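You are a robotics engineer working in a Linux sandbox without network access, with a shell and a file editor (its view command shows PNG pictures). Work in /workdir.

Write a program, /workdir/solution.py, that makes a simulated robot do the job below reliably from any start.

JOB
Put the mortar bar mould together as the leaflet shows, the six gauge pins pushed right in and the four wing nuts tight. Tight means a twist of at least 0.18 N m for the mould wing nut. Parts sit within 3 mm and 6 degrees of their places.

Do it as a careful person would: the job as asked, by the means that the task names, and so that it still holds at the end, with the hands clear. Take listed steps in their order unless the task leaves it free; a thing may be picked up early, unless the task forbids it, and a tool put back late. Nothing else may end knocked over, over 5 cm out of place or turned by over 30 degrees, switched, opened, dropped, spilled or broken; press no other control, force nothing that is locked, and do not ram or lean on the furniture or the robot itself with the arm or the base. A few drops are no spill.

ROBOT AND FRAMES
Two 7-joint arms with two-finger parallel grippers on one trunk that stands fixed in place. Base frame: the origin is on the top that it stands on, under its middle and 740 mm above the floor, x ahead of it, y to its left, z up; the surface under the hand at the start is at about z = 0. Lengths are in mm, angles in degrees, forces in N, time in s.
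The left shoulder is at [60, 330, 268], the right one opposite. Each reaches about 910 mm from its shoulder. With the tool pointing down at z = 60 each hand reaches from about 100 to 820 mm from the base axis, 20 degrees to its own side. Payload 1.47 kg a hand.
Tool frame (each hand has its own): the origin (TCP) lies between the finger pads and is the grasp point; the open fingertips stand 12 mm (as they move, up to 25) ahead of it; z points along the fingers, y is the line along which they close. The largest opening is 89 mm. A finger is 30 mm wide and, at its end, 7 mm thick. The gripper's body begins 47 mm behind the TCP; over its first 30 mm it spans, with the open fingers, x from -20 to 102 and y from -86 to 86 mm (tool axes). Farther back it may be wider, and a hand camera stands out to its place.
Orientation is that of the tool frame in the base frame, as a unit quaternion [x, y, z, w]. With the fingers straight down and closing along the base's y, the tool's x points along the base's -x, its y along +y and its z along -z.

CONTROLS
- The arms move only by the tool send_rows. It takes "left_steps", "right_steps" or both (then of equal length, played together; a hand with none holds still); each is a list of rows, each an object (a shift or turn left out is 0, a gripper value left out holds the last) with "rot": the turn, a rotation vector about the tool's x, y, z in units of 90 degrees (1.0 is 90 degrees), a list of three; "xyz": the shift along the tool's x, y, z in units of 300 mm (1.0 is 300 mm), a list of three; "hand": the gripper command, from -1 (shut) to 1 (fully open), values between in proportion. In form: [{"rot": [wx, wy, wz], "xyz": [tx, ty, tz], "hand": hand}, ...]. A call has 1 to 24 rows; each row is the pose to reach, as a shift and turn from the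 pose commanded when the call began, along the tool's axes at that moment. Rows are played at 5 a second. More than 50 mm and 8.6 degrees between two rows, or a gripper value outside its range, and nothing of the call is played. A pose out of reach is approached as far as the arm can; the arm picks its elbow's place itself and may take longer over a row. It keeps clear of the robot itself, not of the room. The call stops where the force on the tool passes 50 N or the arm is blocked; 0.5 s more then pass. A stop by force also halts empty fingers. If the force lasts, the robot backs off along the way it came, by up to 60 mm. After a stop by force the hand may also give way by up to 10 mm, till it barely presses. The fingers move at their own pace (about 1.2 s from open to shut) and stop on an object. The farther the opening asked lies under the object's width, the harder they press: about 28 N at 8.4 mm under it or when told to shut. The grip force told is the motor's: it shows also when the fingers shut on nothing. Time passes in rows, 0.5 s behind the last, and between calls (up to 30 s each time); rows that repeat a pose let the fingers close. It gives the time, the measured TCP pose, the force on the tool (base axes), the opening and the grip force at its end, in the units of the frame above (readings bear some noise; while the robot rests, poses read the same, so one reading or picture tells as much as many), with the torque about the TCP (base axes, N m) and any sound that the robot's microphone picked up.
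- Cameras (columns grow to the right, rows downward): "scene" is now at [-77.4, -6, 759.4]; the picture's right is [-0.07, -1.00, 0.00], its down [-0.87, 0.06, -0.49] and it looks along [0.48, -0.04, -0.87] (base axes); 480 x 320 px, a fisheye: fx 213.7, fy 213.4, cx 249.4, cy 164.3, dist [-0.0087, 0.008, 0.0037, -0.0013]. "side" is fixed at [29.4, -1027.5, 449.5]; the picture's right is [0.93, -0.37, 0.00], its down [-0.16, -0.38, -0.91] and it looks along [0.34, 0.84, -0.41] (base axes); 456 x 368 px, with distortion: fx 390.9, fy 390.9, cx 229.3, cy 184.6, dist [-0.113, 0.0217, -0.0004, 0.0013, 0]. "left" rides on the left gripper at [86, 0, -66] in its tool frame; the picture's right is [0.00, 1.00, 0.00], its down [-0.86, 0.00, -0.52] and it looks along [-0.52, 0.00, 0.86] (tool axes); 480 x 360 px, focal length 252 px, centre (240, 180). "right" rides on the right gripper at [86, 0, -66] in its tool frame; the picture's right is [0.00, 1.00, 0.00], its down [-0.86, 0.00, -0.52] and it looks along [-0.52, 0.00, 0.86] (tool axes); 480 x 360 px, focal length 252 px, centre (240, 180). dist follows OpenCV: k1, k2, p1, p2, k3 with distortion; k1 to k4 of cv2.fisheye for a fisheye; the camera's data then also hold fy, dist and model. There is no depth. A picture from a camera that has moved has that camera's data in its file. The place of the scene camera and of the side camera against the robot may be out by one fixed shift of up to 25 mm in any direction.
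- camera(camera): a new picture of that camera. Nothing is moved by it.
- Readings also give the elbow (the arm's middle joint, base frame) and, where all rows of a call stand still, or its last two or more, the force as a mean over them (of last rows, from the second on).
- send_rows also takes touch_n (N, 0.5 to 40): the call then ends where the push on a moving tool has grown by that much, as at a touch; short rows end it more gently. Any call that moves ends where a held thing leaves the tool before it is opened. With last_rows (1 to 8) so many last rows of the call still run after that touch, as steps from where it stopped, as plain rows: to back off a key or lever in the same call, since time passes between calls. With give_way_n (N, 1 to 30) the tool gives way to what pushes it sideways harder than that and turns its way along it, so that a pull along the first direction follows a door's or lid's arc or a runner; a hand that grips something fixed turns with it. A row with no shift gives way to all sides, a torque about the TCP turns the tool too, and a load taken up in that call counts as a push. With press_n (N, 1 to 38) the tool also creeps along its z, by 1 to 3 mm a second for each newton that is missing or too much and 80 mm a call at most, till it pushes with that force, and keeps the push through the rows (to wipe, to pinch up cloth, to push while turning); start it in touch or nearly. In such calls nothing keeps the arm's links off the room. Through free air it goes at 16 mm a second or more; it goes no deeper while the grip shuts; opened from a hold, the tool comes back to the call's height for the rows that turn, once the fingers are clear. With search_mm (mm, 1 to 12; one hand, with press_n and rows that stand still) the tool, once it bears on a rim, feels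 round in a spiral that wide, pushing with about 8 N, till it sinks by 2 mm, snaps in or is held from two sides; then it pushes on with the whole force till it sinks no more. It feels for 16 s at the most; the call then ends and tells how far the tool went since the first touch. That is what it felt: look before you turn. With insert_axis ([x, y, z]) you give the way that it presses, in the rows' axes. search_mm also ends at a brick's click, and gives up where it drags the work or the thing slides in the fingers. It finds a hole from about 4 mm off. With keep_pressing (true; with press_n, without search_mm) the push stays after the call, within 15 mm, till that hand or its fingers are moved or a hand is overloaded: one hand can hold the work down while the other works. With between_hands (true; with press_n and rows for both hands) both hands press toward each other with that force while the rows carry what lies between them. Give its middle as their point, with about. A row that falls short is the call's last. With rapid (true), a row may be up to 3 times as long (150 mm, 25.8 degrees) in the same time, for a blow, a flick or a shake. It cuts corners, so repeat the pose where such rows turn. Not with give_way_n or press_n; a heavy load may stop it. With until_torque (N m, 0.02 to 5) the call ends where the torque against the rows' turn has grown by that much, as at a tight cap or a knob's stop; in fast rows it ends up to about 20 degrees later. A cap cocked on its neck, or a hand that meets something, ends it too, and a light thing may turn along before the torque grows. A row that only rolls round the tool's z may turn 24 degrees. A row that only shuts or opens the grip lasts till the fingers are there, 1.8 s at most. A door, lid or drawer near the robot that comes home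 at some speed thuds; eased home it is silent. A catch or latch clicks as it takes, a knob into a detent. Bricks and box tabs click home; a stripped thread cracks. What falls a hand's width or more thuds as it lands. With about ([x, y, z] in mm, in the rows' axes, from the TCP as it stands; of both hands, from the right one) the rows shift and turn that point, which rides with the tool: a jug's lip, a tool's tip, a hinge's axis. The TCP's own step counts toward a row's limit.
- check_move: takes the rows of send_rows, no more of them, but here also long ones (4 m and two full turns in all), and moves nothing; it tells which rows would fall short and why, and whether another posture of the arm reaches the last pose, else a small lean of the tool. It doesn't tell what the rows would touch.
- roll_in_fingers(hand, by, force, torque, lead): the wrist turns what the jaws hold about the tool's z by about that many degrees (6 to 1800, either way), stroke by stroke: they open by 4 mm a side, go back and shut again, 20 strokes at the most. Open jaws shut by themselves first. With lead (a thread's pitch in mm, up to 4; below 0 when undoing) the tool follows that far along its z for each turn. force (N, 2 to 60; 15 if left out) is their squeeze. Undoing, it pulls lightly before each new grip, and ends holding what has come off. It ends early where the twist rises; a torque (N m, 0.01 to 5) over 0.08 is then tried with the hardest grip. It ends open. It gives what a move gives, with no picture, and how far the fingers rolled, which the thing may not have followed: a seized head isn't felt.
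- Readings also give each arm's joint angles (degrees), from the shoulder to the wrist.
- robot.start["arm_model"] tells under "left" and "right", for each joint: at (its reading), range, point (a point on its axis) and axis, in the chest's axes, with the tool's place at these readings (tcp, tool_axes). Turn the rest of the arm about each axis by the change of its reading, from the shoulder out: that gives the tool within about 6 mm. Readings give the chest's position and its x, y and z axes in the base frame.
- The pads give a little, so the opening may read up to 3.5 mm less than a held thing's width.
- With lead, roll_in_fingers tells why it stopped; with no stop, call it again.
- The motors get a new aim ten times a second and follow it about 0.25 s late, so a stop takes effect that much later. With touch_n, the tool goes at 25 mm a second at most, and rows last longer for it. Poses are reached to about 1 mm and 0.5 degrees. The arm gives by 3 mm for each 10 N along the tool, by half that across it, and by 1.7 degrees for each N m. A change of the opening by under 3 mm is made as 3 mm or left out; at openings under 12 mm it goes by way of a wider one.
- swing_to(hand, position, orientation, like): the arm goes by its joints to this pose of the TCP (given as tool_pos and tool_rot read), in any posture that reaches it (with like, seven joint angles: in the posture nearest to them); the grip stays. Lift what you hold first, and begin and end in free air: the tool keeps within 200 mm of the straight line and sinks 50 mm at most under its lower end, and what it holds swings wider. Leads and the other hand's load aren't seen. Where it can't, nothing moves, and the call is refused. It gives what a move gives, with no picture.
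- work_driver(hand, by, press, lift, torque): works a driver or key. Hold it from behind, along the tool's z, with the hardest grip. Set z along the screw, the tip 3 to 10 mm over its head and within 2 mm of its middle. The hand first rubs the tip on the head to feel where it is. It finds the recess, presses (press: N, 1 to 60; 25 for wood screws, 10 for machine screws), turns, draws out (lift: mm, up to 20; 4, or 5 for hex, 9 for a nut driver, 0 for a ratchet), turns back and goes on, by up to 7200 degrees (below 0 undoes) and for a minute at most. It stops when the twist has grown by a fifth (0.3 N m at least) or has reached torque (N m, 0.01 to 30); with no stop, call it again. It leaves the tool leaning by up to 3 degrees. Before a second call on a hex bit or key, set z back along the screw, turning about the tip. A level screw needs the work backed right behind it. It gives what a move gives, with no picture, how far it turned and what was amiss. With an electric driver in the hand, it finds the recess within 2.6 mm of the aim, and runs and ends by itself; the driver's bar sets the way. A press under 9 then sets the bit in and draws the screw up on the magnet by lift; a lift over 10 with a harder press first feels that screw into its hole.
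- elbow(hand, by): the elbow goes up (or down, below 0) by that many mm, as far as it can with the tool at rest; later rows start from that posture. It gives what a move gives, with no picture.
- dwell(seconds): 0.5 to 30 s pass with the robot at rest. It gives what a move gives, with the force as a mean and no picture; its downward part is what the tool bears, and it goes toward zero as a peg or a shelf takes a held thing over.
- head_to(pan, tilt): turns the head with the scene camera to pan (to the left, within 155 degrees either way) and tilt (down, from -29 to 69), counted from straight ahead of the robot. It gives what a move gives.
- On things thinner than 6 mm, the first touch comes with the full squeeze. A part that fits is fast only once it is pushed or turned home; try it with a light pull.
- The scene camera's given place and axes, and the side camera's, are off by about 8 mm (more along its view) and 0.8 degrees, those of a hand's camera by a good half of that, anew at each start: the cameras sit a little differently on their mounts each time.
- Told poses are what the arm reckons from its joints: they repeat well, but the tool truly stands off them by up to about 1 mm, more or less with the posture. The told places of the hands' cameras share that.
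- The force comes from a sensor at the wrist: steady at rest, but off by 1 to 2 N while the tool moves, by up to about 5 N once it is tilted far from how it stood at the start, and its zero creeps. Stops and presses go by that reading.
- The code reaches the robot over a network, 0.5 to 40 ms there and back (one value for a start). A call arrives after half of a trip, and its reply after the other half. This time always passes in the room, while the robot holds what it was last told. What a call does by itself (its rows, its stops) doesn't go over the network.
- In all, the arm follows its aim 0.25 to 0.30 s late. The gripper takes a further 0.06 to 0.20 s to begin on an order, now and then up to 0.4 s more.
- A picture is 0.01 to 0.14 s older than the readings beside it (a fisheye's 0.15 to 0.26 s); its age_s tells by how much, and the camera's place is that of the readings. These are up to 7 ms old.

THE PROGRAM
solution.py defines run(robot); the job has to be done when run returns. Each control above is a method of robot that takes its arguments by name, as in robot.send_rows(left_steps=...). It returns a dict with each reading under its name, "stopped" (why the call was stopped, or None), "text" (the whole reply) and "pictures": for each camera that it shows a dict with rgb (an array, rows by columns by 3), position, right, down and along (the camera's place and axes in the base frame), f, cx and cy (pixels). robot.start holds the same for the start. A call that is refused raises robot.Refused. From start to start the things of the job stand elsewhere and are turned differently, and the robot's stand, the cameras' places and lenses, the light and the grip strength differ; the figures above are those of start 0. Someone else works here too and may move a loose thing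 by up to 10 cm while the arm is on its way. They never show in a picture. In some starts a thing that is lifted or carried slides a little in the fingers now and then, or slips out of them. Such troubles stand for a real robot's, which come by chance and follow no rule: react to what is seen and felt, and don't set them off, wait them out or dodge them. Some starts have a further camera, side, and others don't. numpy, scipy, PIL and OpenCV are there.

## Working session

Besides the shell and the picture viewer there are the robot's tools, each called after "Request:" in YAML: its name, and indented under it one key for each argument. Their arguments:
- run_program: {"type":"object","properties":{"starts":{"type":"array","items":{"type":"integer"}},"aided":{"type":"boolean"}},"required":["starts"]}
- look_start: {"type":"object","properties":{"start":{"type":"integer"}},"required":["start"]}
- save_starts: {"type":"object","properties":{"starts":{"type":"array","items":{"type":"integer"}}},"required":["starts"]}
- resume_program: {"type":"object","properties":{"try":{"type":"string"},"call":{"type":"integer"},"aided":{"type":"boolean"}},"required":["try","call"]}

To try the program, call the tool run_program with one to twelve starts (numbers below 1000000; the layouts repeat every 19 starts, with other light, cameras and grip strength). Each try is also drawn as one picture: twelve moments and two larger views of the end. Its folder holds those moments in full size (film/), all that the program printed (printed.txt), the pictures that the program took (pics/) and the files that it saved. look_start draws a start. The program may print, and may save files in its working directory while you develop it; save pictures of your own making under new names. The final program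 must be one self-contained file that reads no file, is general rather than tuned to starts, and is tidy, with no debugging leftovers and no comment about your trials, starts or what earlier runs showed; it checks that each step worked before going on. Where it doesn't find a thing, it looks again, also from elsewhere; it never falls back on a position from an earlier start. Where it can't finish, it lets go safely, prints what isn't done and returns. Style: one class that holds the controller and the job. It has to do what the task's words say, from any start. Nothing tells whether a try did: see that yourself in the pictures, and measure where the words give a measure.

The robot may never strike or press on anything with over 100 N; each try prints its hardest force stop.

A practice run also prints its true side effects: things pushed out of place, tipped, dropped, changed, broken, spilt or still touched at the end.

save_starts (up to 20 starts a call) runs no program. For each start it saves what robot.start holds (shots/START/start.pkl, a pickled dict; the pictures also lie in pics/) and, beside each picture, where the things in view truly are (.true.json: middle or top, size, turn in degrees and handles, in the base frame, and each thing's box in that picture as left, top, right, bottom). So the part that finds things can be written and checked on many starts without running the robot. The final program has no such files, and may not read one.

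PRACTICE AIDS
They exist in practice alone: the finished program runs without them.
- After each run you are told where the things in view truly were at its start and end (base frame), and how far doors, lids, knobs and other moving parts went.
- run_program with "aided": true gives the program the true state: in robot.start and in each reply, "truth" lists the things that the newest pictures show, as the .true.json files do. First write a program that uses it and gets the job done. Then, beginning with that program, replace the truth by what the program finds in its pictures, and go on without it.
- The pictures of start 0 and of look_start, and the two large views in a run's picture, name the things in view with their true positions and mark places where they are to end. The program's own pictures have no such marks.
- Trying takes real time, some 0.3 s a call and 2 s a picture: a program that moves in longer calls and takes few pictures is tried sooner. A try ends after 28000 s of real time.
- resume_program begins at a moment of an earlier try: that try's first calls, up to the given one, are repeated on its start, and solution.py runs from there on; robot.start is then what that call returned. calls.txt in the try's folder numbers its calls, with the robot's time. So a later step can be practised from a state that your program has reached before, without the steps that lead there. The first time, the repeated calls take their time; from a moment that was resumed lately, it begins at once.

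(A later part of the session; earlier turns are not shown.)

```bash
cd /workdir/dev; sed -n 272,344p f_find.py; cat g_holds.py
```

```text
def brass_match(view, kind, pose, brass, corner):
    """How well a pin or nut at pose explains a patch of the brass map, and the shift (px) that would help."""
    size, body = brass.shape[::-1], SHAPES[kind]
    window = np.s_[corner[1]:corner[1] + size[1], corner[0]:corner[0] + size[0]]
    drawn = silhouette(view, body.brass, pose, corner, size, 3) * view.floor[window]
    merit = np.minimum(drawn, brass).sum() / max(np.maximum(drawn, brass).sum(), 1)
    if kind == 'pin':
        shaft = carry(pose, [(x, y, 0.5) for x in (8, 12, 16, 20) for y in (-1, 1)])
        warm, shown = read(view, view.warm, shaft)
        shown &= ~hidden(shaft, view.camera[:3, 3], placed_solids(body, pose)[:1])
        grey = np.clip((view.bench_warm - warm[shown]) / 0.15, 0, 1)
        merit += 0.3 * (grey.sum() + 0.5) / (len(grey) + 1) - 0.17
    if drawn.sum() < 3:
        return 0.0, np.zeros(2)
    return merit, (np.array(ndimage.center_of_mass(brass)) - ndimage.center_of_mass(drawn))[::-1]


BRASS_RESTS = [('pin', shift(x=8) @ PIN_LYING, 360, np.eye(4)), ('nut', np.eye(4), 180, np.eye(4))]
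BRASS_RESTS += [('nut', NUT_LYING, 360, lean) for lean in (np.eye(4), turn(z=-13), turn(z=13), NUT_NOD)]


def match_brass(view, patch, corner, pixel, floor, rests, blockers):
    """The pin or nut, in one of the ways it may rest on a floor, that best explains a patch of the brass map."""
    spot, options = on_plane(view, pixel, floor + 8), []
    for kind, rest, yaws, lean in rests:
        rated, body = [], load_spheres(kind, lean)
        for yaw in range(0, yaws, 15):
            pose = flat(spot[0], spot[1], yaw, floor) @ rest
            aside = brass_match(view, kind, pose @ lean, patch, corner)[1]
            pose = shift(*(on_plane(view, pixel + aside, floor + 8) - spot)) @ pose
            merit = brass_match(view, kind, pose @ lean, patch, corner)[0]
            merit -= 0.3 * (clearance(carry(pose, body[:, :3]), body[:, 3], blockers) < -5)
            rated.append(Bag(kind=kind, pose=pose, lean=lean, merit=merit))
        options += sorted(rated, key=lambda option: -option.merit)[:2]
    lead, things = max(option.merit for option in options), []
    for option in [option for option in options if option.merit > lead - 0.12]:
        thing = fit_flat(view, option.kind, option.pose, blockers, (2, 2, 10, 0.3), (2.5, 2, 1.5), [option.lean])
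        thing.merit = brass_match(view, thing.kind, thing.pose @ thing.lean, patch, corner)[0]
        thing.merit += 0.2 * (thing.score - 0.7)
        things.append(thing)
    return max(things, key=lambda thing: thing.merit)


def find_brass(view, base, blockers, around=None, fallen=None):
    """Pins and nuts on the bench; one of a kind that has fallen may also lie on the base, or half hidden."""
    brass = brass_map(view) * view.floor
    labels, _ = ndimage.label(ndimage.binary_dilation(brass > 0.5, iterations=2))
    things = []
    for i, box in enumerate(ndimage.find_objects(labels)):
        pixel = np.array(ndimage.center_of_mass(brass[box] * (labels[box] == i + 1)))[::-1]
        pixel += (box[1].start, box[0].start)
        floor = BASE_TOP * np.all(np.abs(carry(inv(base), on_plane(view, pixel, BASE_TOP + 8))[:2]) < (100, 106))
        spot = on_plane(view, pixel, floor + 8)
        scale = view.f[0] / carry(inv(view.camera), spot)[2]
        area = (brass[box] * (labels[box] == i + 1)).sum() / scale ** 2
        if not 70 < area < 900 or scale < 0.4 or (around is not None and np.linalg.norm((spot - around)[:2]) > 150):
            continue
        if floor and (fallen is None or unit(view.camera[:3, 3] - spot)[2] < 0.89):
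            continue
        low = np.maximum(pixel - 34 * scale, 0).astype(int)
        window = np.s_[low[1]:int(pixel[1] + 34 * scale), low[0]:int(pixel[0] + 34 * scale)]
        own = labels[window] == i + 1
        patch = np.maximum(brass[window] * own, ndimage.binary_fill_holes(own & (brass[window] > 0.5)) * 0.9)
        rests = BRASS_RESTS + [('nut', NUT_UPTURNED, 180, np.eye(4))] * (fallen == 'nut')
        thing = match_brass(view, patch, low, pixel, floor, [way for way in rests if way[0] == fallen or not floor],
                            blockers)
        whole = np.all(view.floor[window][ndimage.binary_dilation(own)] > 0.5) and \
            min(box[0].start, box[1].start, brass.shape[0] - box[0].stop, brass.shape[1] - box[1].stop) > 0
        thing.whole, thing.floor = 1.0 if whole else 0.7 * (thing.kind == fallen), floor
        if thing.merit > 0.4 and (thing.score > 0.5 or whole and not floor):
            things.append(thing)
    return things


# ---------------------------------------------------------------- ways to take hold of the parts

def hold(rest, point, yaw, pitch, pad, width, opening, cost, final=True):
    """A grip (the part's frame in the tool's frame) that puts a spot of the pads on a point of the resting part."""
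    tool = shift(*point) @ turn(z=yaw) @ DOWN @ turn(y=pitch) @ shift(-pad[0], 0, -pad[1])
    return Bag(grip=inv(tool) @ rest, pad=pad, pitch=pitch, width=width, opening=opening, cost=cost, final=final)


def low_pad(pitch, depth, width):
    """The spot (x, z) well inside a pitched pad that lies depth above the pad's lowest corner."""
    sin, cos = abs(np.sin(np.radians(pitch))), np.cos(np.radians(pitch))
    inward = min(depth / (1.6 * sin + 0.25 * cos), 15.0) if pitch else 15.0
    return np.sign(pitch) * (inward - 15), fingertip(width) - (depth - inward * sin) / cos


def bar_holds(width):
    """Over the middle, where a bar hangs level; with the camera dipped it sees the bar's near end best."""
    ways = [(-12, 0), (0, 0.7), (15, 1.2), (30, 1.4), (45, 2.2)]
    return [hold(np.eye(4), (0, 0, 26), yaw, pitch, (0, 13), width, opening, cost + extra)
            for yaw in (0, 180) for pitch, cost in ways for opening, extra in ((36, 0), (24, 1))]


def drag_holds(kind):
    """Near either end of a bar: good for sliding it along the bench only."""
    length, half = HALF[kind]
    return [hold(np.eye(4), (share * length, 0, 30), yaw, pitch, (0, 13), 2 * half, 28, abs(pitch) / 30)
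            for share in (-0.92, -0.76, -0.6, 0.6, 0.76, 0.92) for yaw in (0, 180) for pitch in (0, 7, -7, 14, -14, 25)]


def pin_holds():
    """By the head; a hold that is to push the pin home leaves the shoulder free."""
    ways = [(-17.5, 180, 0, 0), (-17.5, 0, 0, 0.7), (-14.5, 180, 15, 1.5), (-14.5, 0, -15, 2)]
    holds = [hold(PIN_LYING, (x, 0, 7), yaw, pitch, low_pad(pitch, 5.2, 16), 16, opening, cost + extra)
             for x, yaw, pitch, cost in ways for opening, extra in ((32, 0), (24, 1))]
    return holds + [hold(PIN_LYING, (-8, 0, 7), yaw, pitch, low_pad(pitch, 6, 16), 16, 32, 1 + abs(pitch) / 30, False)
                    for yaw in (0, 180) for pitch in (0, 20, -20, 40)]


def lying_nut_holds():
    """By the wing tips, so that pitching the tool stands the nut up; the others only serve to move it."""
    ways = [(-90, 0, 0), (-90, -12, 0.3), (-90, -24, 1), (-90, -35, 2), (90, 25, 3), (90, 35, 3), (90, 45, 4)]
    moves = [(90, 0, 1), (90, 12, 1.5), (90, -20, 2), (-90, 12, 1.5), (-90, 25, 2.2), (-90, 40, 3)]
    holds = [hold(NUT_LYING, (0, -4.5, 3), yaw, pitch, low_pad(pitch, 3.3, 36), 36, 50, cost, (yaw, pitch, cost) in ways)
             for yaw, pitch, cost in ways + moves]
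    return holds + [hold(NUT_LYING, (0, 0, 3), yaw, pitch, low_pad(pitch, 3.3, 21), 21, 34, 2 + pitch / 10, False)
                    for yaw in (0, 180) for pitch in (0, 8)]


def nut_holds():
    """By the hub, or else by the wing tips."""
    holds = [hold(np.eye(4), (0, 0, 6), yaw, pitch, low_pad(pitch, 4.5 if pitch else 2.8, 12), 12, 30, abs(pitch) / 20)
             for yaw in (0, 180) for pitch in (0, 20, -20, 40)]
    return holds + [hold(np.eye(4), (0, 0, 14.5), yaw, pitch, low_pad(pitch, 10, 36), 36, 50, 1.5 + pitch / 20)
                    for yaw in (90, -90) for pitch in (0, 20)]


def pinches(part, along):
    """Holds from all sides, at steps from a direction, that only serve to get a small part out of a tight spot."""
    holds, points = [], carry(part.pose, SHAPES[part.kind].points)
    for yaw in along + np.arange(0, 360, 15):
        turned = carry(turn(z=-yaw), points)
        low, high = turned.min(axis=0), turned.max(axis=0)
        heavy = carry(turn(z=-yaw) @ part.pose, (-8, 0, 0) if part.kind == 'pin' else (0, 0, 9))
        point = carry(turn(z=yaw), (heavy[0], (low[1] + high[1]) / 2, part.floor + 6))
        opening, askew = 6 * np.ceil((high[1] - low[1] + 9) / 6), abs(wrap(yaw - heading(part.pose), 90))
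        for pitch, aside in [(0, x) for x in range(-12, 13, 2)] + [(-20, 0), (20, 0), (40, 0)]:
            pad = np.add(low_pad(pitch, 5, 16), (aside, 0))
            cost = askew / 15 + abs(aside) / 6 + abs(pitch) / 30
            holds.append(hold(part.pose, point, yaw, pitch, pad, None, opening, cost, False))
    return holds


def presses(part, along):
    """Holds that only set the tips of the shut fingers on top of a small part."""
    top = carry(part.pose, CROWNS[stance(part)])
    return [hold(part.pose, top, yaw, 0, (x, fingertip(0)), None, 0, abs(x) / 6, False)
            for yaw in along + np.arange(0, 360, 30) for x in range(-12, 13, 3)]


CROWNS = {'pin': (-8, 0, 7), 'nut': (0, 0, 21), 'lying nut': (0, 6, 6), 'upturned nut': (0, 0, 0)}
HOLDS = {'plate': bar_holds(12), 'wall': bar_holds(10), 'pin': pin_holds(), 'nut': nut_holds(),
         'lying nut': lying_nut_holds()}
RESTS = {'plate': np.eye(4), 'wall': np.eye(4), 'pin': PIN_LYING, 'nut': np.eye(4), 'lying nut': NUT_LYING,
         'upturned nut': NUT_UPTURNED}
SPINS = {'plate': (0,), 'wall': (0, 180), 'pin': (0,), 'nut': range(0, 360, 15)}
HOVER = shift(z=100)
PLAY = {'plate': (2, 0.3, 1, 0.1, 1, 0.2), 'wall': (2, 0.3, 1, 0.1, 1, 0.2),
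        'pin': (1.5, 0.2, 0.02, 5, 0.7, 0.7), 'nut': (1.5, 0.2, 0.02, 0.7, 1.5, 2)}
THREAD_START = 6.0
PIN_OUT = shift(x=-27)
NUT_CLEAR = 48.0
TIGHT = 0.33
TURNING = shift(z=5.5 + fingertip(12)) @ DOWN
PULLING = shift(z=3.5 + fingertip(6)) @ DOWN


def trailing(stud, way, drag_radius=110.0):
    """How the base slides and turns when it is pulled by a stud, all in its own frame."""
    lever = np.array([-stud[1], stud[0]]) / drag_radius
    slide = np.linalg.solve(np.eye(2) + np.outer(lever, lever), way)
    return flat(*slide, np.degrees(lever @ slide / drag_radius))


def stance(part):
    if part.kind == 'nut' and part.pose[2, 2] < 0.5:
        return 'lying nut' if is_lying(part.kind, part.pose) else 'upturned nut'
    return part.kind


def approach(kind, seat, grip):
    """The tool's poses on the way that brings a held part from above to its seat."""
    if kind == 'pin':
        return [seat @ step @ inv(grip) for step in (shift(20, 0, 72), shift(z=32) @ PIN_OUT, PIN_OUT, np.eye(4))]
    if kind == 'nut':
        return descent(shift(z=THREAD_START) @ seat @ inv(grip))
    # From a little aside and toward the camera, the bar doesn't hide what it has to go onto.
    aside = shift(30 * np.sign(grip[0, 0]), 24, 76)
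    return [seat @ step @ inv(grip) for step in (aside, shift(z=60), np.eye(4))]


def descent(tool):
    return [HOVER @ tool, shift(z=45) @ tool, tool]
```

```bash
cd /workdir/dev; sed -n 1,215p h_main.py
```

```text
# ---------------------------------------------------------------- the controller and the job

HANDS = ('left', 'right')
WIDE = 88.0
TRAVEL_FLOOR = 72.0
REST = np.array([90.0, 2, -84, 37, 0, 132, 0])


class Mishap(Exception):
    """A step went wrong; the job looks again and tries once more."""


class Assembler:
    def __init__(self, robot):
        self.robot, self.now, self.hand = robot, robot.start, HANDS[0]
        chest = frame(self.now['chest position'], np.array(self.now['chest axes']).T)
        self.arms = {hand: arm_from(robot.start['arm_model'][hand], chest) for hand in HANDS}
        self.offsets = {hand: np.eye(4) for hand in HANDS}
        self.skew = dict(self.offsets)
        self.aims = {hand: self.tool(hand) for hand in HANDS}
        self.mounts = {hand: np.eye(4) for hand in HANDS}
        self.loads = {hand: None for hand in HANDS}
        self.tints = {hand: (0.3, 5.0) for hand in HANDS}
        self.failed = {hand: [] for hand in HANDS}
        self.base = self.home = self.leaflet = None
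        self.base_lost, self.roomy, self.pulls, self.margin = False, set(), 0, 0.0
        self.loose, self.leads, self.spilt = [], [], False
        self.fitted = {kind: set() for kind in COUNT}
        self.plates, self.tight, self.inspected = list(PLACES['plate']), set(), set()
        self.dice = np.random.default_rng(0)

    # ------------------------------------------------------------ readings and plain moves

    @property
    def aim(self):
        """The pose that the working hand was last told to take."""
        return self.aims[self.hand]

    @property
    def load(self):
        return self.loads[self.hand]

    def reading(self, name, hand=None):
        return np.array(self.now[f'{hand or self.hand}_{name}'], float)

    def tool(self, hand=None):
        """The measured pose, in the frame in which that hand's camera last told its place."""
        axes = Rotation.from_quat(self.reading('tool_rot', hand)).as_matrix()
        return self.skew[hand or self.hand] @ frame(self.reading('tool_pos', hand), axes)

    def play(self, poses, width=None, **options):
        """Send rows to the working hand; tells why they were stopped, if they were."""
        steps = [inv(self.aim) @ pose for pose in poses]
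        rows = [{'xyz': (step[:3, 3] / 300).tolist(), 'rot': (rotvec(step) / 90).tolist()} for step in steps]
        if width is not None:
            rows[0]['hand'] = float(np.clip(width / 44.5 - 1, -1, 1))
        self.now = self.robot.send_rows(**{f'{self.hand}_steps': rows}, **options)
        stopped = self.now['stopped'] or ('out of reach' if 'out of reach' in self.now['text'] else None)
        self.aims[self.hand] = self.tool() if stopped else poses[-1]
        if stopped == 'out of reach':
            self.failed[self.hand].append(self.reading('joint angles'))
        self.check_load()
        return stopped

    def is_holding(self):
        return self.reading('width') > 2 and self.reading('grip_force') > 4

    def check_load(self):
        if self.load and (not self.is_holding() or 'left the tool' in (self.now['stopped'] or '')):
            kind, self.loads[self.hand] = self.load.kind, None
            self.lose(self.tool())
            raise Mishap(f'the {kind} slipped out of the fingers')

    def lose(self, pose):
        """Note that a part has fallen from there."""
        self.leads.append(pose[:3, 3] * (1, 1, 0))
        self.spilt = True

    def glide(self, goal, step=35.0, rest=0, **options):
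        """Move in a straight line, by step mm a row, and stand for rest rows."""
        count = int(max(gap(self.aim, goal) / step, swing_angle(self.aim, goal) / 8)) + 1
        poses = [blend(self.aim, goal, (i + 1) / count) for i in range(count)] + [goal] * rest
        for i in range(0, len(poses), 24):
            stopped = self.play(poses[i:i + 24], **options)
            if stopped:
                return stopped
        return None

    def jaws(self, width):
        if width == 0 or abs(width - self.reading('width')) > 3:
            self.play([self.aim], width)
        return float(self.reading('width'))

    # ------------------------------------------------------------ obstacles

    def room(self):
        solids = grown(POLE, 4)
        if self.leaflet is not None:
            leaflet = prism_solid(LEAFLET_SIDE, -214, 214, turn(x=90))
            solids += [planes @ inv(self.leaflet) for planes in grown([leaflet], 4) + WALLS]
        return grown(solids + PEDESTALS, self.margin)

    def mould(self, without=None):
        """Solids for the base and what is on it, but for one (kind, place)."""
        solids = [box_solid((-102, 102, -108, 108, 0, BASE_TOP), self.base)]
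        for i, (x, y) in enumerate(STUDS):
            reach, top = (18, 74 if i in self.tight else 80) if i in self.fitted['nut'] else (3, STUD_TOP)
            if without != ('nut', i) and (without is None or without[0] != 'plate'):
                solids.append(box_solid((x - reach, x + reach, y - reach, y + reach, MOULD_TOP * (reach > 3), top), self.base))
        for kind in ('plate', 'wall', 'pin'):
            solids += [box_solid(BOXES[kind], self.base @ PLACES[kind][i])
                       for i in self.fitted[kind] if without != (kind, i)]
        return solids

    def clutter(self, without=None):
        return [box_solid(BOXES[part.kind], part.pose) for part in self.loose if part is not without]

    @staticmethod
    def bulk(width, load=None):
        spheres = hand_spheres(width)
        return spheres if load is None else np.vstack([spheres, load_spheres(load.kind, load.grip)])

    def arm_spheres(self, hand, joints=None):
        """The whole arm with its load, as it stands or at other joint angles."""
        arm, spheres = self.arms[hand], self.bulk(self.reading('width', hand), self.loads[hand])
        joints = (self.reading('joint angles', hand) if joints is None else joints)[None]
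        middles = np.vstack([link_spheres(arm, joints)[0], carry(tool_frames(arm, joints)[0], spheres[:, :3])])
        return np.column_stack([middles, np.concatenate([arm.radii, spheres[:, 3]])])

    def arm_room(self, hand, joints, spheres, solids, other):
        """How far the arm's links keep from the solids, and all of it from itself and from the other arm."""
        arm = self.arms[hand]
        links, tool = link_spheres(arm, joints), carry_all(tool_frames(arm, joints), spheres[:, :3])
        upper, stout = arm.link <= 2, spheres[:, 3] >= 5
        everything = np.concatenate([links, tool[:, stout]], axis=1)
        radii = np.concatenate([arm.radii, spheres[stout, 3]])
        return np.min([clearance(links[:, 2:], arm.radii[2:], solids + [BENCH_TOP]) - 8,
                       sphere_gap(tool, spheres[:, 3], links[:, upper], arm.radii[upper]) - 12,
                       sphere_gap(everything, radii, other[:, :3], other[:, 3]) - 38], axis=0)

    def setbacks(self, hand, joints):
        """How often a move to about these postures has failed."""
        return sum((np.abs(joints - failed)[:, :6].max(axis=1) < 12 for failed in self.failed[hand]), np.zeros(len(joints)))

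    # ------------------------------------------------------------ planning

    def stations(self, hand, chains, spheres, solids):
        """For chains of tool poses, each passed in straight lines: a cost, and the joints at its first pose."""
        chains = np.asarray(chains)
        if len(chains) > 200:
            parts = [self.stations(hand, chains[i:i + 200], spheres, solids) for i in range(0, len(chains), 200)]
            return tuple(np.concatenate(results) for results in zip(*parts))
        costs, starts = np.full(len(chains), np.inf), np.zeros((len(chains), 7))
        arm, room = self.arms[hand], self.room()
        other = self.arm_spheres(HANDS[hand == 'left'], REST)
        middles = carry_all(chains, spheres[:, :3])
        space = clearance(middles, spheres[:, 3], solids + room).min(axis=1)
        good = (space > 0.5) & ((middles[..., 2] - spheres[:, 3]).min(axis=(1, 2)) > -1)
        good &= clearance(middles[:, 0], spheres[:, 3], room) > 5
        good &= np.linalg.norm(carry_all(chains[:, -1], [(0, 0, -247)])[:, 0] - arm.points[0], axis=1) < 730
        good = np.flatnonzero(good)
        if len(good) == 0:
            return costs, starts
        joints, real = postures(arm, chains[good, -1])
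        owner, joints = np.repeat(good, real.shape[1])[real.ravel()], joints[real]
        cost = np.maximum(10 - space[owner], 0) / 8
        for i in reversed(range(chains.shape[1])):
            joints, real = solve(arm, chains[owner, i], joints, 1 if i == chains.shape[1] - 1 else 5)
            cost = cost + np.where(real, strain(arm, joints), np.inf) / chains.shape[1]
            owner, joints, cost = (a[np.isfinite(cost)] for a in (owner, joints, cost))
            if len(owner) == 0:
                return costs, starts
            left = self.arm_room(hand, joints, spheres, solids + room, other)
            cost = cost + np.where(left > 5, np.maximum(45 - left, 0) / 30, np.inf) / chains.shape[1]
            cost = cost + 3 * self.setbacks(hand, joints)
        for k in np.argsort(-cost):
            costs[owner[k]], starts[owner[k]] = cost[k], joints[k]
        return costs, starts

    def route(self, goal):
        """Postures from here to the goal, such that the joints can go evenly from each to the next."""
        arm, start = self.arms[self.hand], self.reading('joint angles')
        spheres = self.bulk(self.reading('width'), self.load)
        solids = self.room() + grown([BENCH_TOP], TRAVEL_FLOOR)
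        other = self.arm_spheres(HANDS[self.hand == 'left'])

        def space(joints):
            tool = clearance(carry_all(tool_frames(arm, joints), spheres[:, :3]), spheres[:, 3], solids)
            return np.minimum(tool, self.arm_room(self.hand, joints, spheres, solids, other))

        def clear(a, b):
            shares = np.linspace(0, 1, int(np.abs((b - a) * (1, 1, 1, 1, 0.6, 0.6, 0.3)).max() / 2.5) + 3)
            joints = a + np.outer(shares, b - a)
            left = space(joints)
            away = np.abs(joints[:, None, :6] - (start[:6], goal[:6])).max(axis=2)
            shunned = self.setbacks(self.hand, joints[away.min(axis=1) > 25]).any()
            return not shunned and bool(np.all(left > np.minimum((ends - 3 + away).min(axis=1), 20)))

        ends = space(np.array([start, goal]))
        if clear(start, goal):
            return [goal]
        trees = [[[start]], [[goal]]]
        for attempt in range(8):
            vias = start + self.dice.uniform(-0.1, 1.1, (400, 7)) * (goal - start)
            vias[::4], vias[1::4] = start, goal
            vias[:, :6] += self.dice.normal(size=(400, 6)) * self.dice.uniform(3, 30 + 5 * attempt, (400, 1))
            vias = vias[np.isfinite(strain(arm, vias))]
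            vias = sorted(vias[space(vias) > 25], key=lambda v: np.linalg.norm(v - start) + np.linalg.norm(v - goal))
            for via in vias[::1 + attempt % 3][:60]:
                ways = []
                for tree in trees:
                    near = sorted(tree[1:], key=lambda way: np.linalg.norm(way[-1] - via))
                    ways.append(next((way for way in tree[:1] + near[:2] if clear(way[-1], via)), None))
                    if ways[-1] is not None:
```

```bash
cd /workdir/dev; cat i_plan.py i_see.py
```

```text
    # ------------------------------------------------------------ choosing what to take, and how

    def seat(self, kind, i):
        """Where a part belongs, going by the base and the end plates as they were last seen."""
        if kind == 'wall':
            return self.base @ wall_place(self.plates, i)
        if kind == 'pin':
            return self.base @ self.plates[i // 3] @ inv(PLACES['plate'][i // 3]) @ PLACES[kind][i]
        return self.base @ PLACES[kind][i]

    def rate_holds(self, hand, holds, chains, solids):
        """stations() for a list of chains for each hold; both results are indexed by hold and chain."""
        chains = np.array(chains)
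        costs, joints = np.zeros(chains.shape[:2]), np.zeros(chains.shape[:2] + (7,))
        for opening in {option.opening for option in holds}:
            same = np.array([option.opening == opening for option in holds])
            cost, start = self.stations(hand, np.concatenate(chains[same]), hand_spheres(opening), solids)
            costs[same], joints[same] = cost.reshape(same.sum(), -1), start.reshape(same.sum(), -1, 7)
        return costs, joints

    def takes(self, hand, holds, poses, solids):
        """What it costs to pick up or set down a part at these poses."""
        chains = [[descent(pose @ inv(option.grip)) for pose in poses] for option in holds]
        return self.rate_holds(hand, holds, chains, solids)

    def vacant(self, kind):
        return sorted(set(range(COUNT[kind])) - self.fitted[kind])

    def puts(self, hand, kind, holds, places=None):
        """The free seats as (place, spin), and what it costs to bring a part to them."""
        seats, costs, joints = [], [], []
        for i in places or self.vacant(kind):
            chains = [[approach(kind, self.seat(kind, i) @ turn(z=spin), option.grip) for spin in SPINS[kind]]
                      for option in holds]
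            cost, start = self.rate_holds(hand, holds, chains, self.mould((kind, i)) + self.clutter())
            seats += [(i, spin) for spin in SPINS[kind]]
            costs.append(np.where([[option.final] for option in holds], cost, np.inf))
            joints.append(start)
        return seats, np.hstack(costs), np.hstack(joints)

    def plan(self, kind):
        """The cheapest pick of a loose part; one that can go straight to a seat comes before any other."""
        picks, onward = [], {}
        for hand, part in itertools.product(HANDS, [part for part in self.loose if part.kind == kind]):
            if part.floor or stance(part) not in HOLDS or (part.misses > 3 and kind not in HALF):
                continue
            holds = HOLDS[stance(part)]
            costs, joints = self.takes(hand, holds, [part.pose], self.mould() + self.clutter(part))
            if np.isfinite(costs).any() and (hand, stance(part)) not in onward:
                onward[hand, stance(part)] = self.puts(hand, kind, holds)[1].min(axis=1)
            for k in np.flatnonzero(np.isfinite(costs[:, 0])):
                cost = costs[k, 0] + holds[k].cost + self.effort(hand, joints[k, 0]) + 2 * (1 - part.trust)
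                cost += min(onward[hand, stance(part)][k], 20) + 3 * part.misses + self.dice.uniform(0, part.misses)
                picks.append(Bag(hand=hand, part=part, hold=holds[k], joints=joints[k, 0], cost=cost, slide=None))
        if not picks and kind in HALF:
            picks = [drag for drag in (self.plan_drag(part) for part in self.loose if part.kind == kind) if drag]
        return min(picks, key=lambda pick: pick.cost, default=None)

    def free_spots(self, radius):
        """Spots on the bench with that much room round them, the handiest first."""
        spots = plane_grid((120, 560), (-480, 481), 40.0).reshape(-1, 3)
        inside = carry(inv(self.leaflet), spots)[:, :2]
        spots = spots[np.all((inside > BENCH[0] + radius + 40) & (inside < BENCH[2] - radius - 40), axis=1)]
        solids = self.room() + self.mould() + self.clutter()
        space = clearance(spots[:, None] + 8 * UP, np.zeros(1), solids) - radius
        spots, space = spots[space > 5], space[space > 5]
        return spots[np.argsort(np.linalg.norm(spots - (300, 0, 0), axis=1) - 3 * np.minimum(space, 50))]

    def plan_relay(self):
        """A free spot to set the load down, from where one of the hands can take it to a seat."""
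        load, solids = self.load, self.mould() + self.clutter()
        holds = HOLDS.get(load.stance, HOLDS[load.kind])
        onward = {hand: self.puts(hand, load.kind, holds)[1].min(axis=1) + [option.cost for option in holds]
                  for hand in HANDS}
        leads = []
        for spot in self.free_spots(45)[:40]:
            poses = [flat(spot[0], spot[1], yaw) @ RESTS[load.stance] for yaw in range(0, 360, 20)]
            costs, joints = (a[0] for a in self.takes(self.hand, [load], poses, solids))
            body = load_spheres(load.kind, np.eye(4))
            costs[clearance(carry_all(np.array(poses), body[:, :3]), body[:, 3], solids + self.room()) < 20] = np.inf
            if np.isfinite(costs).any():
                costs += np.min([(self.takes(hand, holds, poses, solids)[0] + onward[hand][:, None]).min(axis=0)
                                 for hand in HANDS], axis=0).clip(max=20)
                best = costs.argmin()
                leads.append(Bag(pose=poses[best], joints=joints[best], cost=costs[best]))
            if sum(lead.cost < 20 for lead in leads) >= 4:
                break
        if not leads:
            raise Mishap(f'no free spot for the {load.kind}')
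        return min(leads, key=lambda lead: lead.cost)

    def plan_drag(self, part):
        """A way to slide a bar from a spot where its middle can't be reached to one where it can."""
        solids, body = self.mould() + self.clutter(part), load_spheres(part.kind, np.eye(4))
        holds = drag_holds(part.kind)
        grabs = [Bag(hand=hand, hold=option, cost=cost + option.cost) for hand in HANDS for option, cost
                 in zip(holds, self.takes(hand, holds, [part.pose], solids)[0][:, 0]) if np.isfinite(cost)]
        ends = []
        for x, y, yaw in self.dice.normal(size=(900 * bool(grabs), 3)) * (50, 50, 20):
            end = part.pose @ flat(x, y, yaw)
            swept = np.array([blend(part.pose, end, share) for share in np.linspace(0.1, 1, 10)])
            space = clearance(carry_all(swept, body[:, :3]), body[:, 3], solids + self.room())
            if space.min() > 4 and space[-1] > 12 and self.on_bench(Bag(kind=part.kind, pose=end), 110):
                ends.append(end)
            if len(ends) == 80:
                break
        if not ends:
            return None
        onward = np.min([self.takes(hand, HOLDS[part.kind], ends, solids)[0].min(axis=0) for hand in HANDS], axis=0)
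        onward += [gap(end, part.pose) / 60 + swing_angle(end, part.pose) / 30 for end in ends]
        drags = []
        for grab in sorted(grabs, key=lambda grab: grab.cost)[:8]:
            tool = inv(grab.hold.grip)
            chains = [descent(part.pose @ tool) + [blend(part.pose, end, 0.5) @ tool] + descent(end @ tool)[::-1]
                      for end in ends]
            costs, joints = self.stations(grab.hand, chains, hand_spheres(grab.hold.opening), solids)
            n = (costs + onward).argmin()
            drags.append(Bag(hand=grab.hand, part=part, hold=grab.hold, joints=joints[n], slide=inv(part.pose) @ ends[n],
                             cost=costs[n] + onward[n] + grab.hold.cost))
        return min((drag for drag in drags if np.isfinite(drag.cost)), key=lambda drag: drag.cost, default=None)

    def choose(self, holds, chains, solids):
        """The best of some holds, each with its chain of tool poses, if any is possible; a little left to chance."""
        picks = []
        for hand in HANDS:
            costs, joints = (a[:, 0] for a in self.rate_holds(hand, holds, np.array(chains)[:, None], solids))
            costs += self.effort(hand, joints) + [option.cost for option in holds] + self.dice.uniform(0, 1, len(holds))
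            k = costs.argmin()
            picks.append(Bag(hand=hand, hold=holds[k], joints=joints[k], cost=costs[k], way=None))
        return min((pick for pick in picks if np.isfinite(pick.cost)), key=lambda pick: pick.cost, default=None)

    def plan_pinch(self, part, way=np.zeros(3)):
        """A way to pinch a small part where it lies, or where it would lie after a shift."""
        pose = shift(*way) @ part.pose
        holds = pinches(Bag(kind=part.kind, pose=pose, floor=part.floor), heading(self.base))
        solids = self.mould()[:1] + grown(self.mould()[1:] + self.clutter(part), 1)
        return self.choose(holds, [descent(pose @ inv(option.grip)) for option in holds], solids)

    def plan_stroke(self, part, holds, way, **options):
        """A way to bring the shut fingers to one of some holds, and from there sideways."""
        tools = [part.pose @ inv(option.grip) for option in holds]
        chains = [descent(tool) + [shift(*way / 2) @ tool] + descent(shift(*way) @ tool)[::-1] for tool in tools]
        stroke = self.choose(holds, chains, self.mould() + self.clutter(part))
        return stroke and Bag(**{**vars(stroke), 'way': way}, options=options)

    def plan_topple(self, part):
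        """A way to push over a nut that stands on its wings."""
        way = self.dice.choice((-32, 32)) * part.pose[:3, 1]
        holds = [hold(part.pose, part.spot + 3 * UP - 0.6 * way, heading(part.pose) + yaw, pitch,
                      (0, fingertip(0)), None, 0, abs(pitch) / 20) for yaw in (0, 180) for pitch in (0, 20, -20)]
        return self.plan_stroke(part, holds, way, touch_n=6)

    def plan_rake(self, part):
        """A way to draw a small part under the fingertips from a corner to where there is room to pinch it."""
        solids = self.mould()[bool(part.floor):] + self.clutter(part) + self.room()
        ways = np.vstack([ngon(30, 8), ngon(55, 8)]) @ self.base[:3, :2].T
        space = clearance(part.spot + np.linspace(0, ways, 12)[:, :, None], np.zeros(1), solids)
        merit = np.minimum(space[-1], 60) - np.linalg.norm(ways, axis=1) / 5 + self.dice.uniform(0, 3, len(ways))
        for k in np.argsort(-merit):
            stays = self.on_bench(Bag(kind=part.kind, pose=shift(*ways[k]) @ part.pose), 20)
            if stays and space[:, k].min() > min(space[0, k], 16) - 1 and self.plan_pinch(part, ways[k]):
                stroke = self.plan_stroke(part, presses(part, heading(self.base)), ways[k], press_n=5)
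                if stroke:
                    return stroke
        return None

    def plan_retrieval(self, part):
        plans = [self.plan_pinch, self.plan_rake]
        if self.dice.uniform() < (0.15 if part.floor else 0.75):
            plans.reverse()
        for plan in [self.plan_topple] * (stance(part) == 'upturned nut' and not part.floor) + plans:
            pick = plan(part)
            if pick:
                return pick
        raise Mishap(f'the {part.kind} cannot be got at')

    def plan_turning(self, i):
        """The hand, and the stretch of its wrist's turn over a stud, that are the least awkward."""
        plans, solids = [], self.mould(('nut', i)) + self.clutter()
        tools = [self.seat('nut', i) @ turn(z=yaw) @ TURNING for yaw in range(0, 360, 15)]
        chains = [[HOVER @ tool] + [tool @ turn(z=roll) for roll in np.linspace(-20, 205, 10)] for tool in tools]
        for hand in HANDS:
            costs, joints = self.stations(hand, chains, hand_spheres(NUT_CLEAR), solids)
            costs += self.effort(hand, joints)
            k = costs.argmin()
            plans.append(Bag(hand=hand, yaw=15 * k, joints=joints[k], cost=costs[k]))
        return min(plans, key=lambda plan: plan.cost)

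    def foresee(self, base, chore, i):
        """What it will cost to fill a seat, or to turn the nut there, with the base at a pose; 20 if it is cramped."""
        later, kinds = copy.copy(self), list(COUNT)
        later.base, later.loose, later.margin = base, [], 6.0
        ready = kinds if chore == 'turn' else kinds[:kinds.index(chore) + 1]
        later.fitted = {kind: set(range(COUNT[kind] * (kind in ready))) for kind in kinds}
        if chore == 'turn':
            return min(later.plan_turning(i).cost, 20)
        holds = [option for option in HOLDS['lying nut' if chore == 'nut' else chore] if option.final]
        return min([later.puts(hand, chore, holds, [i])[1].min() for hand in HANDS] + [20])

    def free_pulls(self):
        """Pulls on a stud that leave the base close to where it stood at first, and that push nothing."""
        rim = np.vstack([np.linspace(a, b, 20) for a, b in loop(lift(rect(-104, 104, -108, 108), 8))])
        pulls = []
        for i, way in itertools.product(self.vacant('nut'), np.vstack([ngon(20, 6), ngon(39, 12), ngon(58, 12, 15)])):
            end = self.base @ trailing(STUDS[i], way)
            swept = carry_all(np.array([blend(self.base, end, share) for share in np.linspace(0, 1, 6)]), rim)
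            spaces = (clearance(swept, np.zeros(len(rim)), [solid]) for solid in self.room() + self.clutter())
            if gap(end, self.home) < 40 and swing_angle(end, self.home) < 20 and \
                    all(space.min() > min(space[0], 6) - 0.5 for space in spaces):
                pulls.append(Bag(stud=i, way=self.base[:3, :2] @ way, end=end))
        return pulls

    def plan_pull(self):
        """A pull that gets the base away from what would keep the hands from one of its seats, if one is needed."""
        chores = [(kind, i) for kind in COUNT for i in self.vacant(kind)] + [('turn', i) for i in range(len(STUDS))]
        cramped = [chore for chore in chores if self.foresee(self.base, *chore) == 20]

        def best(pulls, among):
            for pull in pulls:
                costs = np.array([self.foresee(pull.end, *chore) for chore in among])
                pull.cramped, pull.cost = np.sum(costs == 20), costs.sum() + gap(self.base, pull.end) / 40
            return sorted((pull for pull in pulls if pull.cramped < len(cramped)), key=lambda pull: pull.cost)

        for pull in best(best(self.free_pulls(), cramped)[:8], chores) if cramped else []:
            tools = [PLACES['nut'][pull.stud] @ turn(z=yaw) @ PULLING for yaw in range(0, 360, 30)]
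            chains = [descent(self.base @ tool) + descent(shift(*pull.way) @ self.base @ tool)[::-1] for tool in tools]
            for pull.hand in (self.hand, HANDS[self.hand == 'left']):
                solids = self.mould(('nut', pull.stud)) + self.clutter()
                costs, joints = self.stations(pull.hand, chains, hand_spheres(30), solids)
                if costs.min() < 3:
                    pull.tool, pull.joints = tools[costs.argmin()], joints[costs.argmin()]
                    return pull
        return None

    # ------------------------------------------------------------ seeing the mould and the load

    def fit_mould(self, view, pose, reaches=(6, 4, 3, 2, 1.5)):
        """Fit the base near a pose, with its walls, and its end plates with their play on the studs."""
        level = shift(z=-pose[2, 3]) @ pose
        start = inv(view.camera) @ level
        others = [planes for part in self.loose for planes in placed_solids(SHAPES[part.kind], inv(view.camera) @ part.pose)]
        others += [planes for i in self.fitted['pin'] for planes in placed_solids(SHAPES['pin'], start @ PLACES['pin'][i])]
        others += [prism_solid(ngon(19, 8), 0, 28, start @ PLACES['nut'][i]) for i in self.fitted['nut']]

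        def plates(x):
            return [place @ flat(*x[4 + 3 * i:7 + 3 * i]) for i, place in enumerate(PLACES['plate'])]

        def layout(x):
            base = start @ flat(*x[:4])
            bodies = [(SHAPES['base'], base)] + [(SHAPES['plate'], base @ plates(x)[i]) for i in self.fitted['plate']]
            bodies += [(WALL_TOP, base @ wall_place(plates(x), i)) for i in self.fitted['wall']]
            solids = [placed_solids(*body) for body in bodies]
            return [(view, *body, others + sum(solids[1:k] + solids[k + 1:], []), False) for k, body in enumerate(bodies)]

        result = fit(layout, (4, 4, 2, 0.4) + (0.3, 0.3, 0.15) * 2, reaches)
        result.base, result.plates = level @ flat(*result.x[:4]), plates(result.x)
        return result

    def sight_mould(self, view, needed=True):
        """Bring the mould's place up to date; the job goes back to planning if it has been moved."""
        result = self.fit_mould(view, self.base)
        if result.score > 0.56:
            self.base, self.plates = result.base, result.plates
        elif needed:
            self.base_lost = True
            raise Mishap('the base is not where it was')

    def guess_mould(self, view):
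        """The likeliest places of the mould within a hand's width or so of where it was."""
        bodies = [(SHAPES['base'], np.eye(4))] + [(SHAPES['plate'], PLACES['plate'][i]) for i in self.fitted['plate']]
        body = joined(bodies + [(WALL_TOP, PLACES['wall'][i]) for i in self.fitted['wall']])
        slides, leads = plane_grid((-120, 121), (-120, 121), 5.0).reshape(-1, 3), []
        for yaw in range(-30, 31, 3):
            pose = self.base @ turn(z=yaw)
            edges = seen_edges(view, body, inv(view.camera) @ pose, own=True)
            poses = np.repeat(pose[None], len(slides), axis=0)
            poses[:, :3, 3] += slides
            merit = edge_scores(view, edges.points[::3], edges.tangents[::3], inv(view.camera) @ poses, 2.5)[0].mean(1)
            leads.append((merit.max(), poses[merit.argmax()]))
        return [pose for _, pose in sorted(leads, key=lambda lead: -lead[0])[:4]]

    def find_mould(self):
        """Look for the base all round the place where it was."""
        view = self.look_at(self.base[:3, 3], (340, 400), (12, 28), lambda pose: self.dice.uniform(0, 2))
        found = max((self.fit_mould(view, pose) for pose in [self.base] + self.guess_mould(view)),
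                    key=lambda result: result.evidence)
        # An edge is easily taken for the next one beside it.
        slips = [(0, 0), (12, 0), (-12, 0), (0, 10), (0, -10), (0, 50), (0, -50)]
        found = max((self.fit_mould(view, found.base @ shift(*slip)) for slip in slips), key=lambda result: result.evidence)
        if found.score < 0.6:
            raise Mishap('the base is not to be seen')
        self.base, self.plates, self.base_lost = found.base, found.plates, False
        self.take_stock(view)

    def sight_nut(self, view, i):
        """How the nut on a stud is turned and how high it stands; it is struck off if it isn't there."""
        fits = [fit_flat(view, 'nut', self.seat('nut', i) @ flat(0, 0, yaw, height), (), (0.6, 0.6, 8, 2), (3, 2, 1.5))
                for yaw in range(0, 180, 15) for height in (0.5, THREAD_START - 0.5)]
        best = max(fits, key=lambda found: found.score)
        if best.score < 0.45 or not shows_brass(view, 'nut', best.pose):
            self.strike_off('nut', i)
        return best.pose

    def sight_pin(self, view, i):
        """How far a pin stands out from its seat; it is struck off if it isn't there."""
        seat, plate = self.seat('pin', i), self.base @ self.plates[i // 3]
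        blockers = placed_solids(SHAPES['plate'], inv(view.camera) @ plate)
        fits = []
        for out, roll in itertools.product((0, 4, 8, 12), (0, 30)):
            pose = seat @ shift(x=-out) @ turn(x=roll)
            found = fit(lambda x: [(view, SHAPES['pin'], inv(view.camera) @ pose @ nudge(x), blockers, False)],
                        (3, 0.5, 0.3, 10, 2, 2), (3, 2, 1.5))
            fits.append(Bag(score=found.score - 0.004 * out, out=out - found.x[0], pose=pose @ nudge(found.x)))
        best = max(fits, key=lambda found: found.score)
        if best.score < 0.4 or not shows_brass(view, 'pin', best.pose):
            self.strike_off('pin', i)
        return best.out

    def strike_off(self, kind, i):
        self.fitted[kind].discard(i)
        if kind == 'nut':
            self.tight.discard(i)
        self.lose(self.seat(kind, i))
        raise Mishap(f'a {kind} is missing from the mould')

    def screens(self, view):
        """What may hide parts of the load from the camera: the fingers and the end plates."""
        solids = [box_solid(box, view.tool) for box in finger_boxes(view.width)]
        solids += [box_solid((-100, 100, -6, 2, 0, 38), self.base @ self.plates[i]) for i in self.fitted['plate']]
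        return [planes @ view.camera for planes in solids]

    def fit_load(self, view, grip, spread, lean=np.eye(4)):
        """Fit the load between the fingers; it can slide on the pads and swivel about them."""
        mount, body = inv(view.camera) @ view.tool, CLOSE_SHAPES[self.load.kind]
        screens, pivot = self.screens(view), shift(self.load.pad[0], 0, self.load.pad[1])

        def moved(x):
            return pivot @ nudge(x[:6]) @ inv(pivot) @ grip

        result = fit(lambda x: [(view, body, mount @ moved(x) @ lean @ turn(z=sum(x[6:])), screens, True)],
                     spread, (7, 5, 3, 2, 1.5))
        result.grip = moved(result.x)
        return result

    def guess_load(self, view):
        """The likeliest grips among many that have slid and swivelled."""
        load, mount = self.load, inv(view.camera) @ view.tool
        body, pivot = CLOSE_SHAPES[load.kind], shift(load.pad[0], 0, load.pad[1])
        screens = self.screens(view)
        slides = plane_grid((-14, 14.1), (-10, 14.1), 1.0).reshape(-1, 3)[:, [0, 2, 1]]
        leads = []
        for pitch in np.arange(-15, 15.1, 1.0):
            grip = pivot @ turn(y=pitch) @ inv(pivot) @ load.grip
            edges = seen_edges(view, body, mount @ grip, screens, True)
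            grips = np.repeat(grip[None], len(slides), axis=0)
            grips[:, :3, 3] += slides
            evidence, _ = edge_scores(view, edges.points[::2], edges.tangents[::2], mount @ grips, 1.5)
            merit = evidence.sum(axis=1) / np.sqrt(evidence.shape[1] + 10)
            leads.append((merit.max(), grips[merit.argmax()]))
        return [grip for _, grip in sorted(leads, key=lambda lead: -lead[0])[:5]]

    def sight_load(self, view, fresh=False):
        """Find how the load sits between the fingers, and note if it had better be taken anew."""
        load, play = self.load, np.array(PLAY[self.load.kind])
        leans, spread = (NUT_ROLLS, np.append(play, 3)) if load.stance == 'lying nut' else ([np.eye(4)], play)
        seen = max((self.fit_load(view, load.grip, spread, lean) for lean in leans), key=lambda result: result.score)
        if load.kind not in HALF:
            # One camera can't tell which way a small part has slid, only that it has.
            load.astray |= bool(seen.score < 0.45 or abs(seen.x[0]) > 1.3 or abs(seen.x[4]) > 4)
            load.grip = load.grip if load.astray else seen.grip
            return seen
        kept = self.fit_load(view, load.grip, play * ((1, 1, 1, 1, 0.2, 1) if fresh else (0.02, 1, 0.02, 1, 0.02, 1)))
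        if max(kept.score, seen.score) < 0.7:
            others = [self.fit_load(view, grip, play) for grip in self.guess_load(view)]
            seen = max(others + [seen], key=lambda result: result.evidence)
        best = seen if seen.evidence > kept.evidence + 0.06 * kept.count else kept
        if best.score > 0.45 and (fresh or best is seen):
            load.grip = best.grip
        load.astray |= bool(best.score < 0.45 or swing_angle(load.grip, load.taken) > 9)
        return best
```

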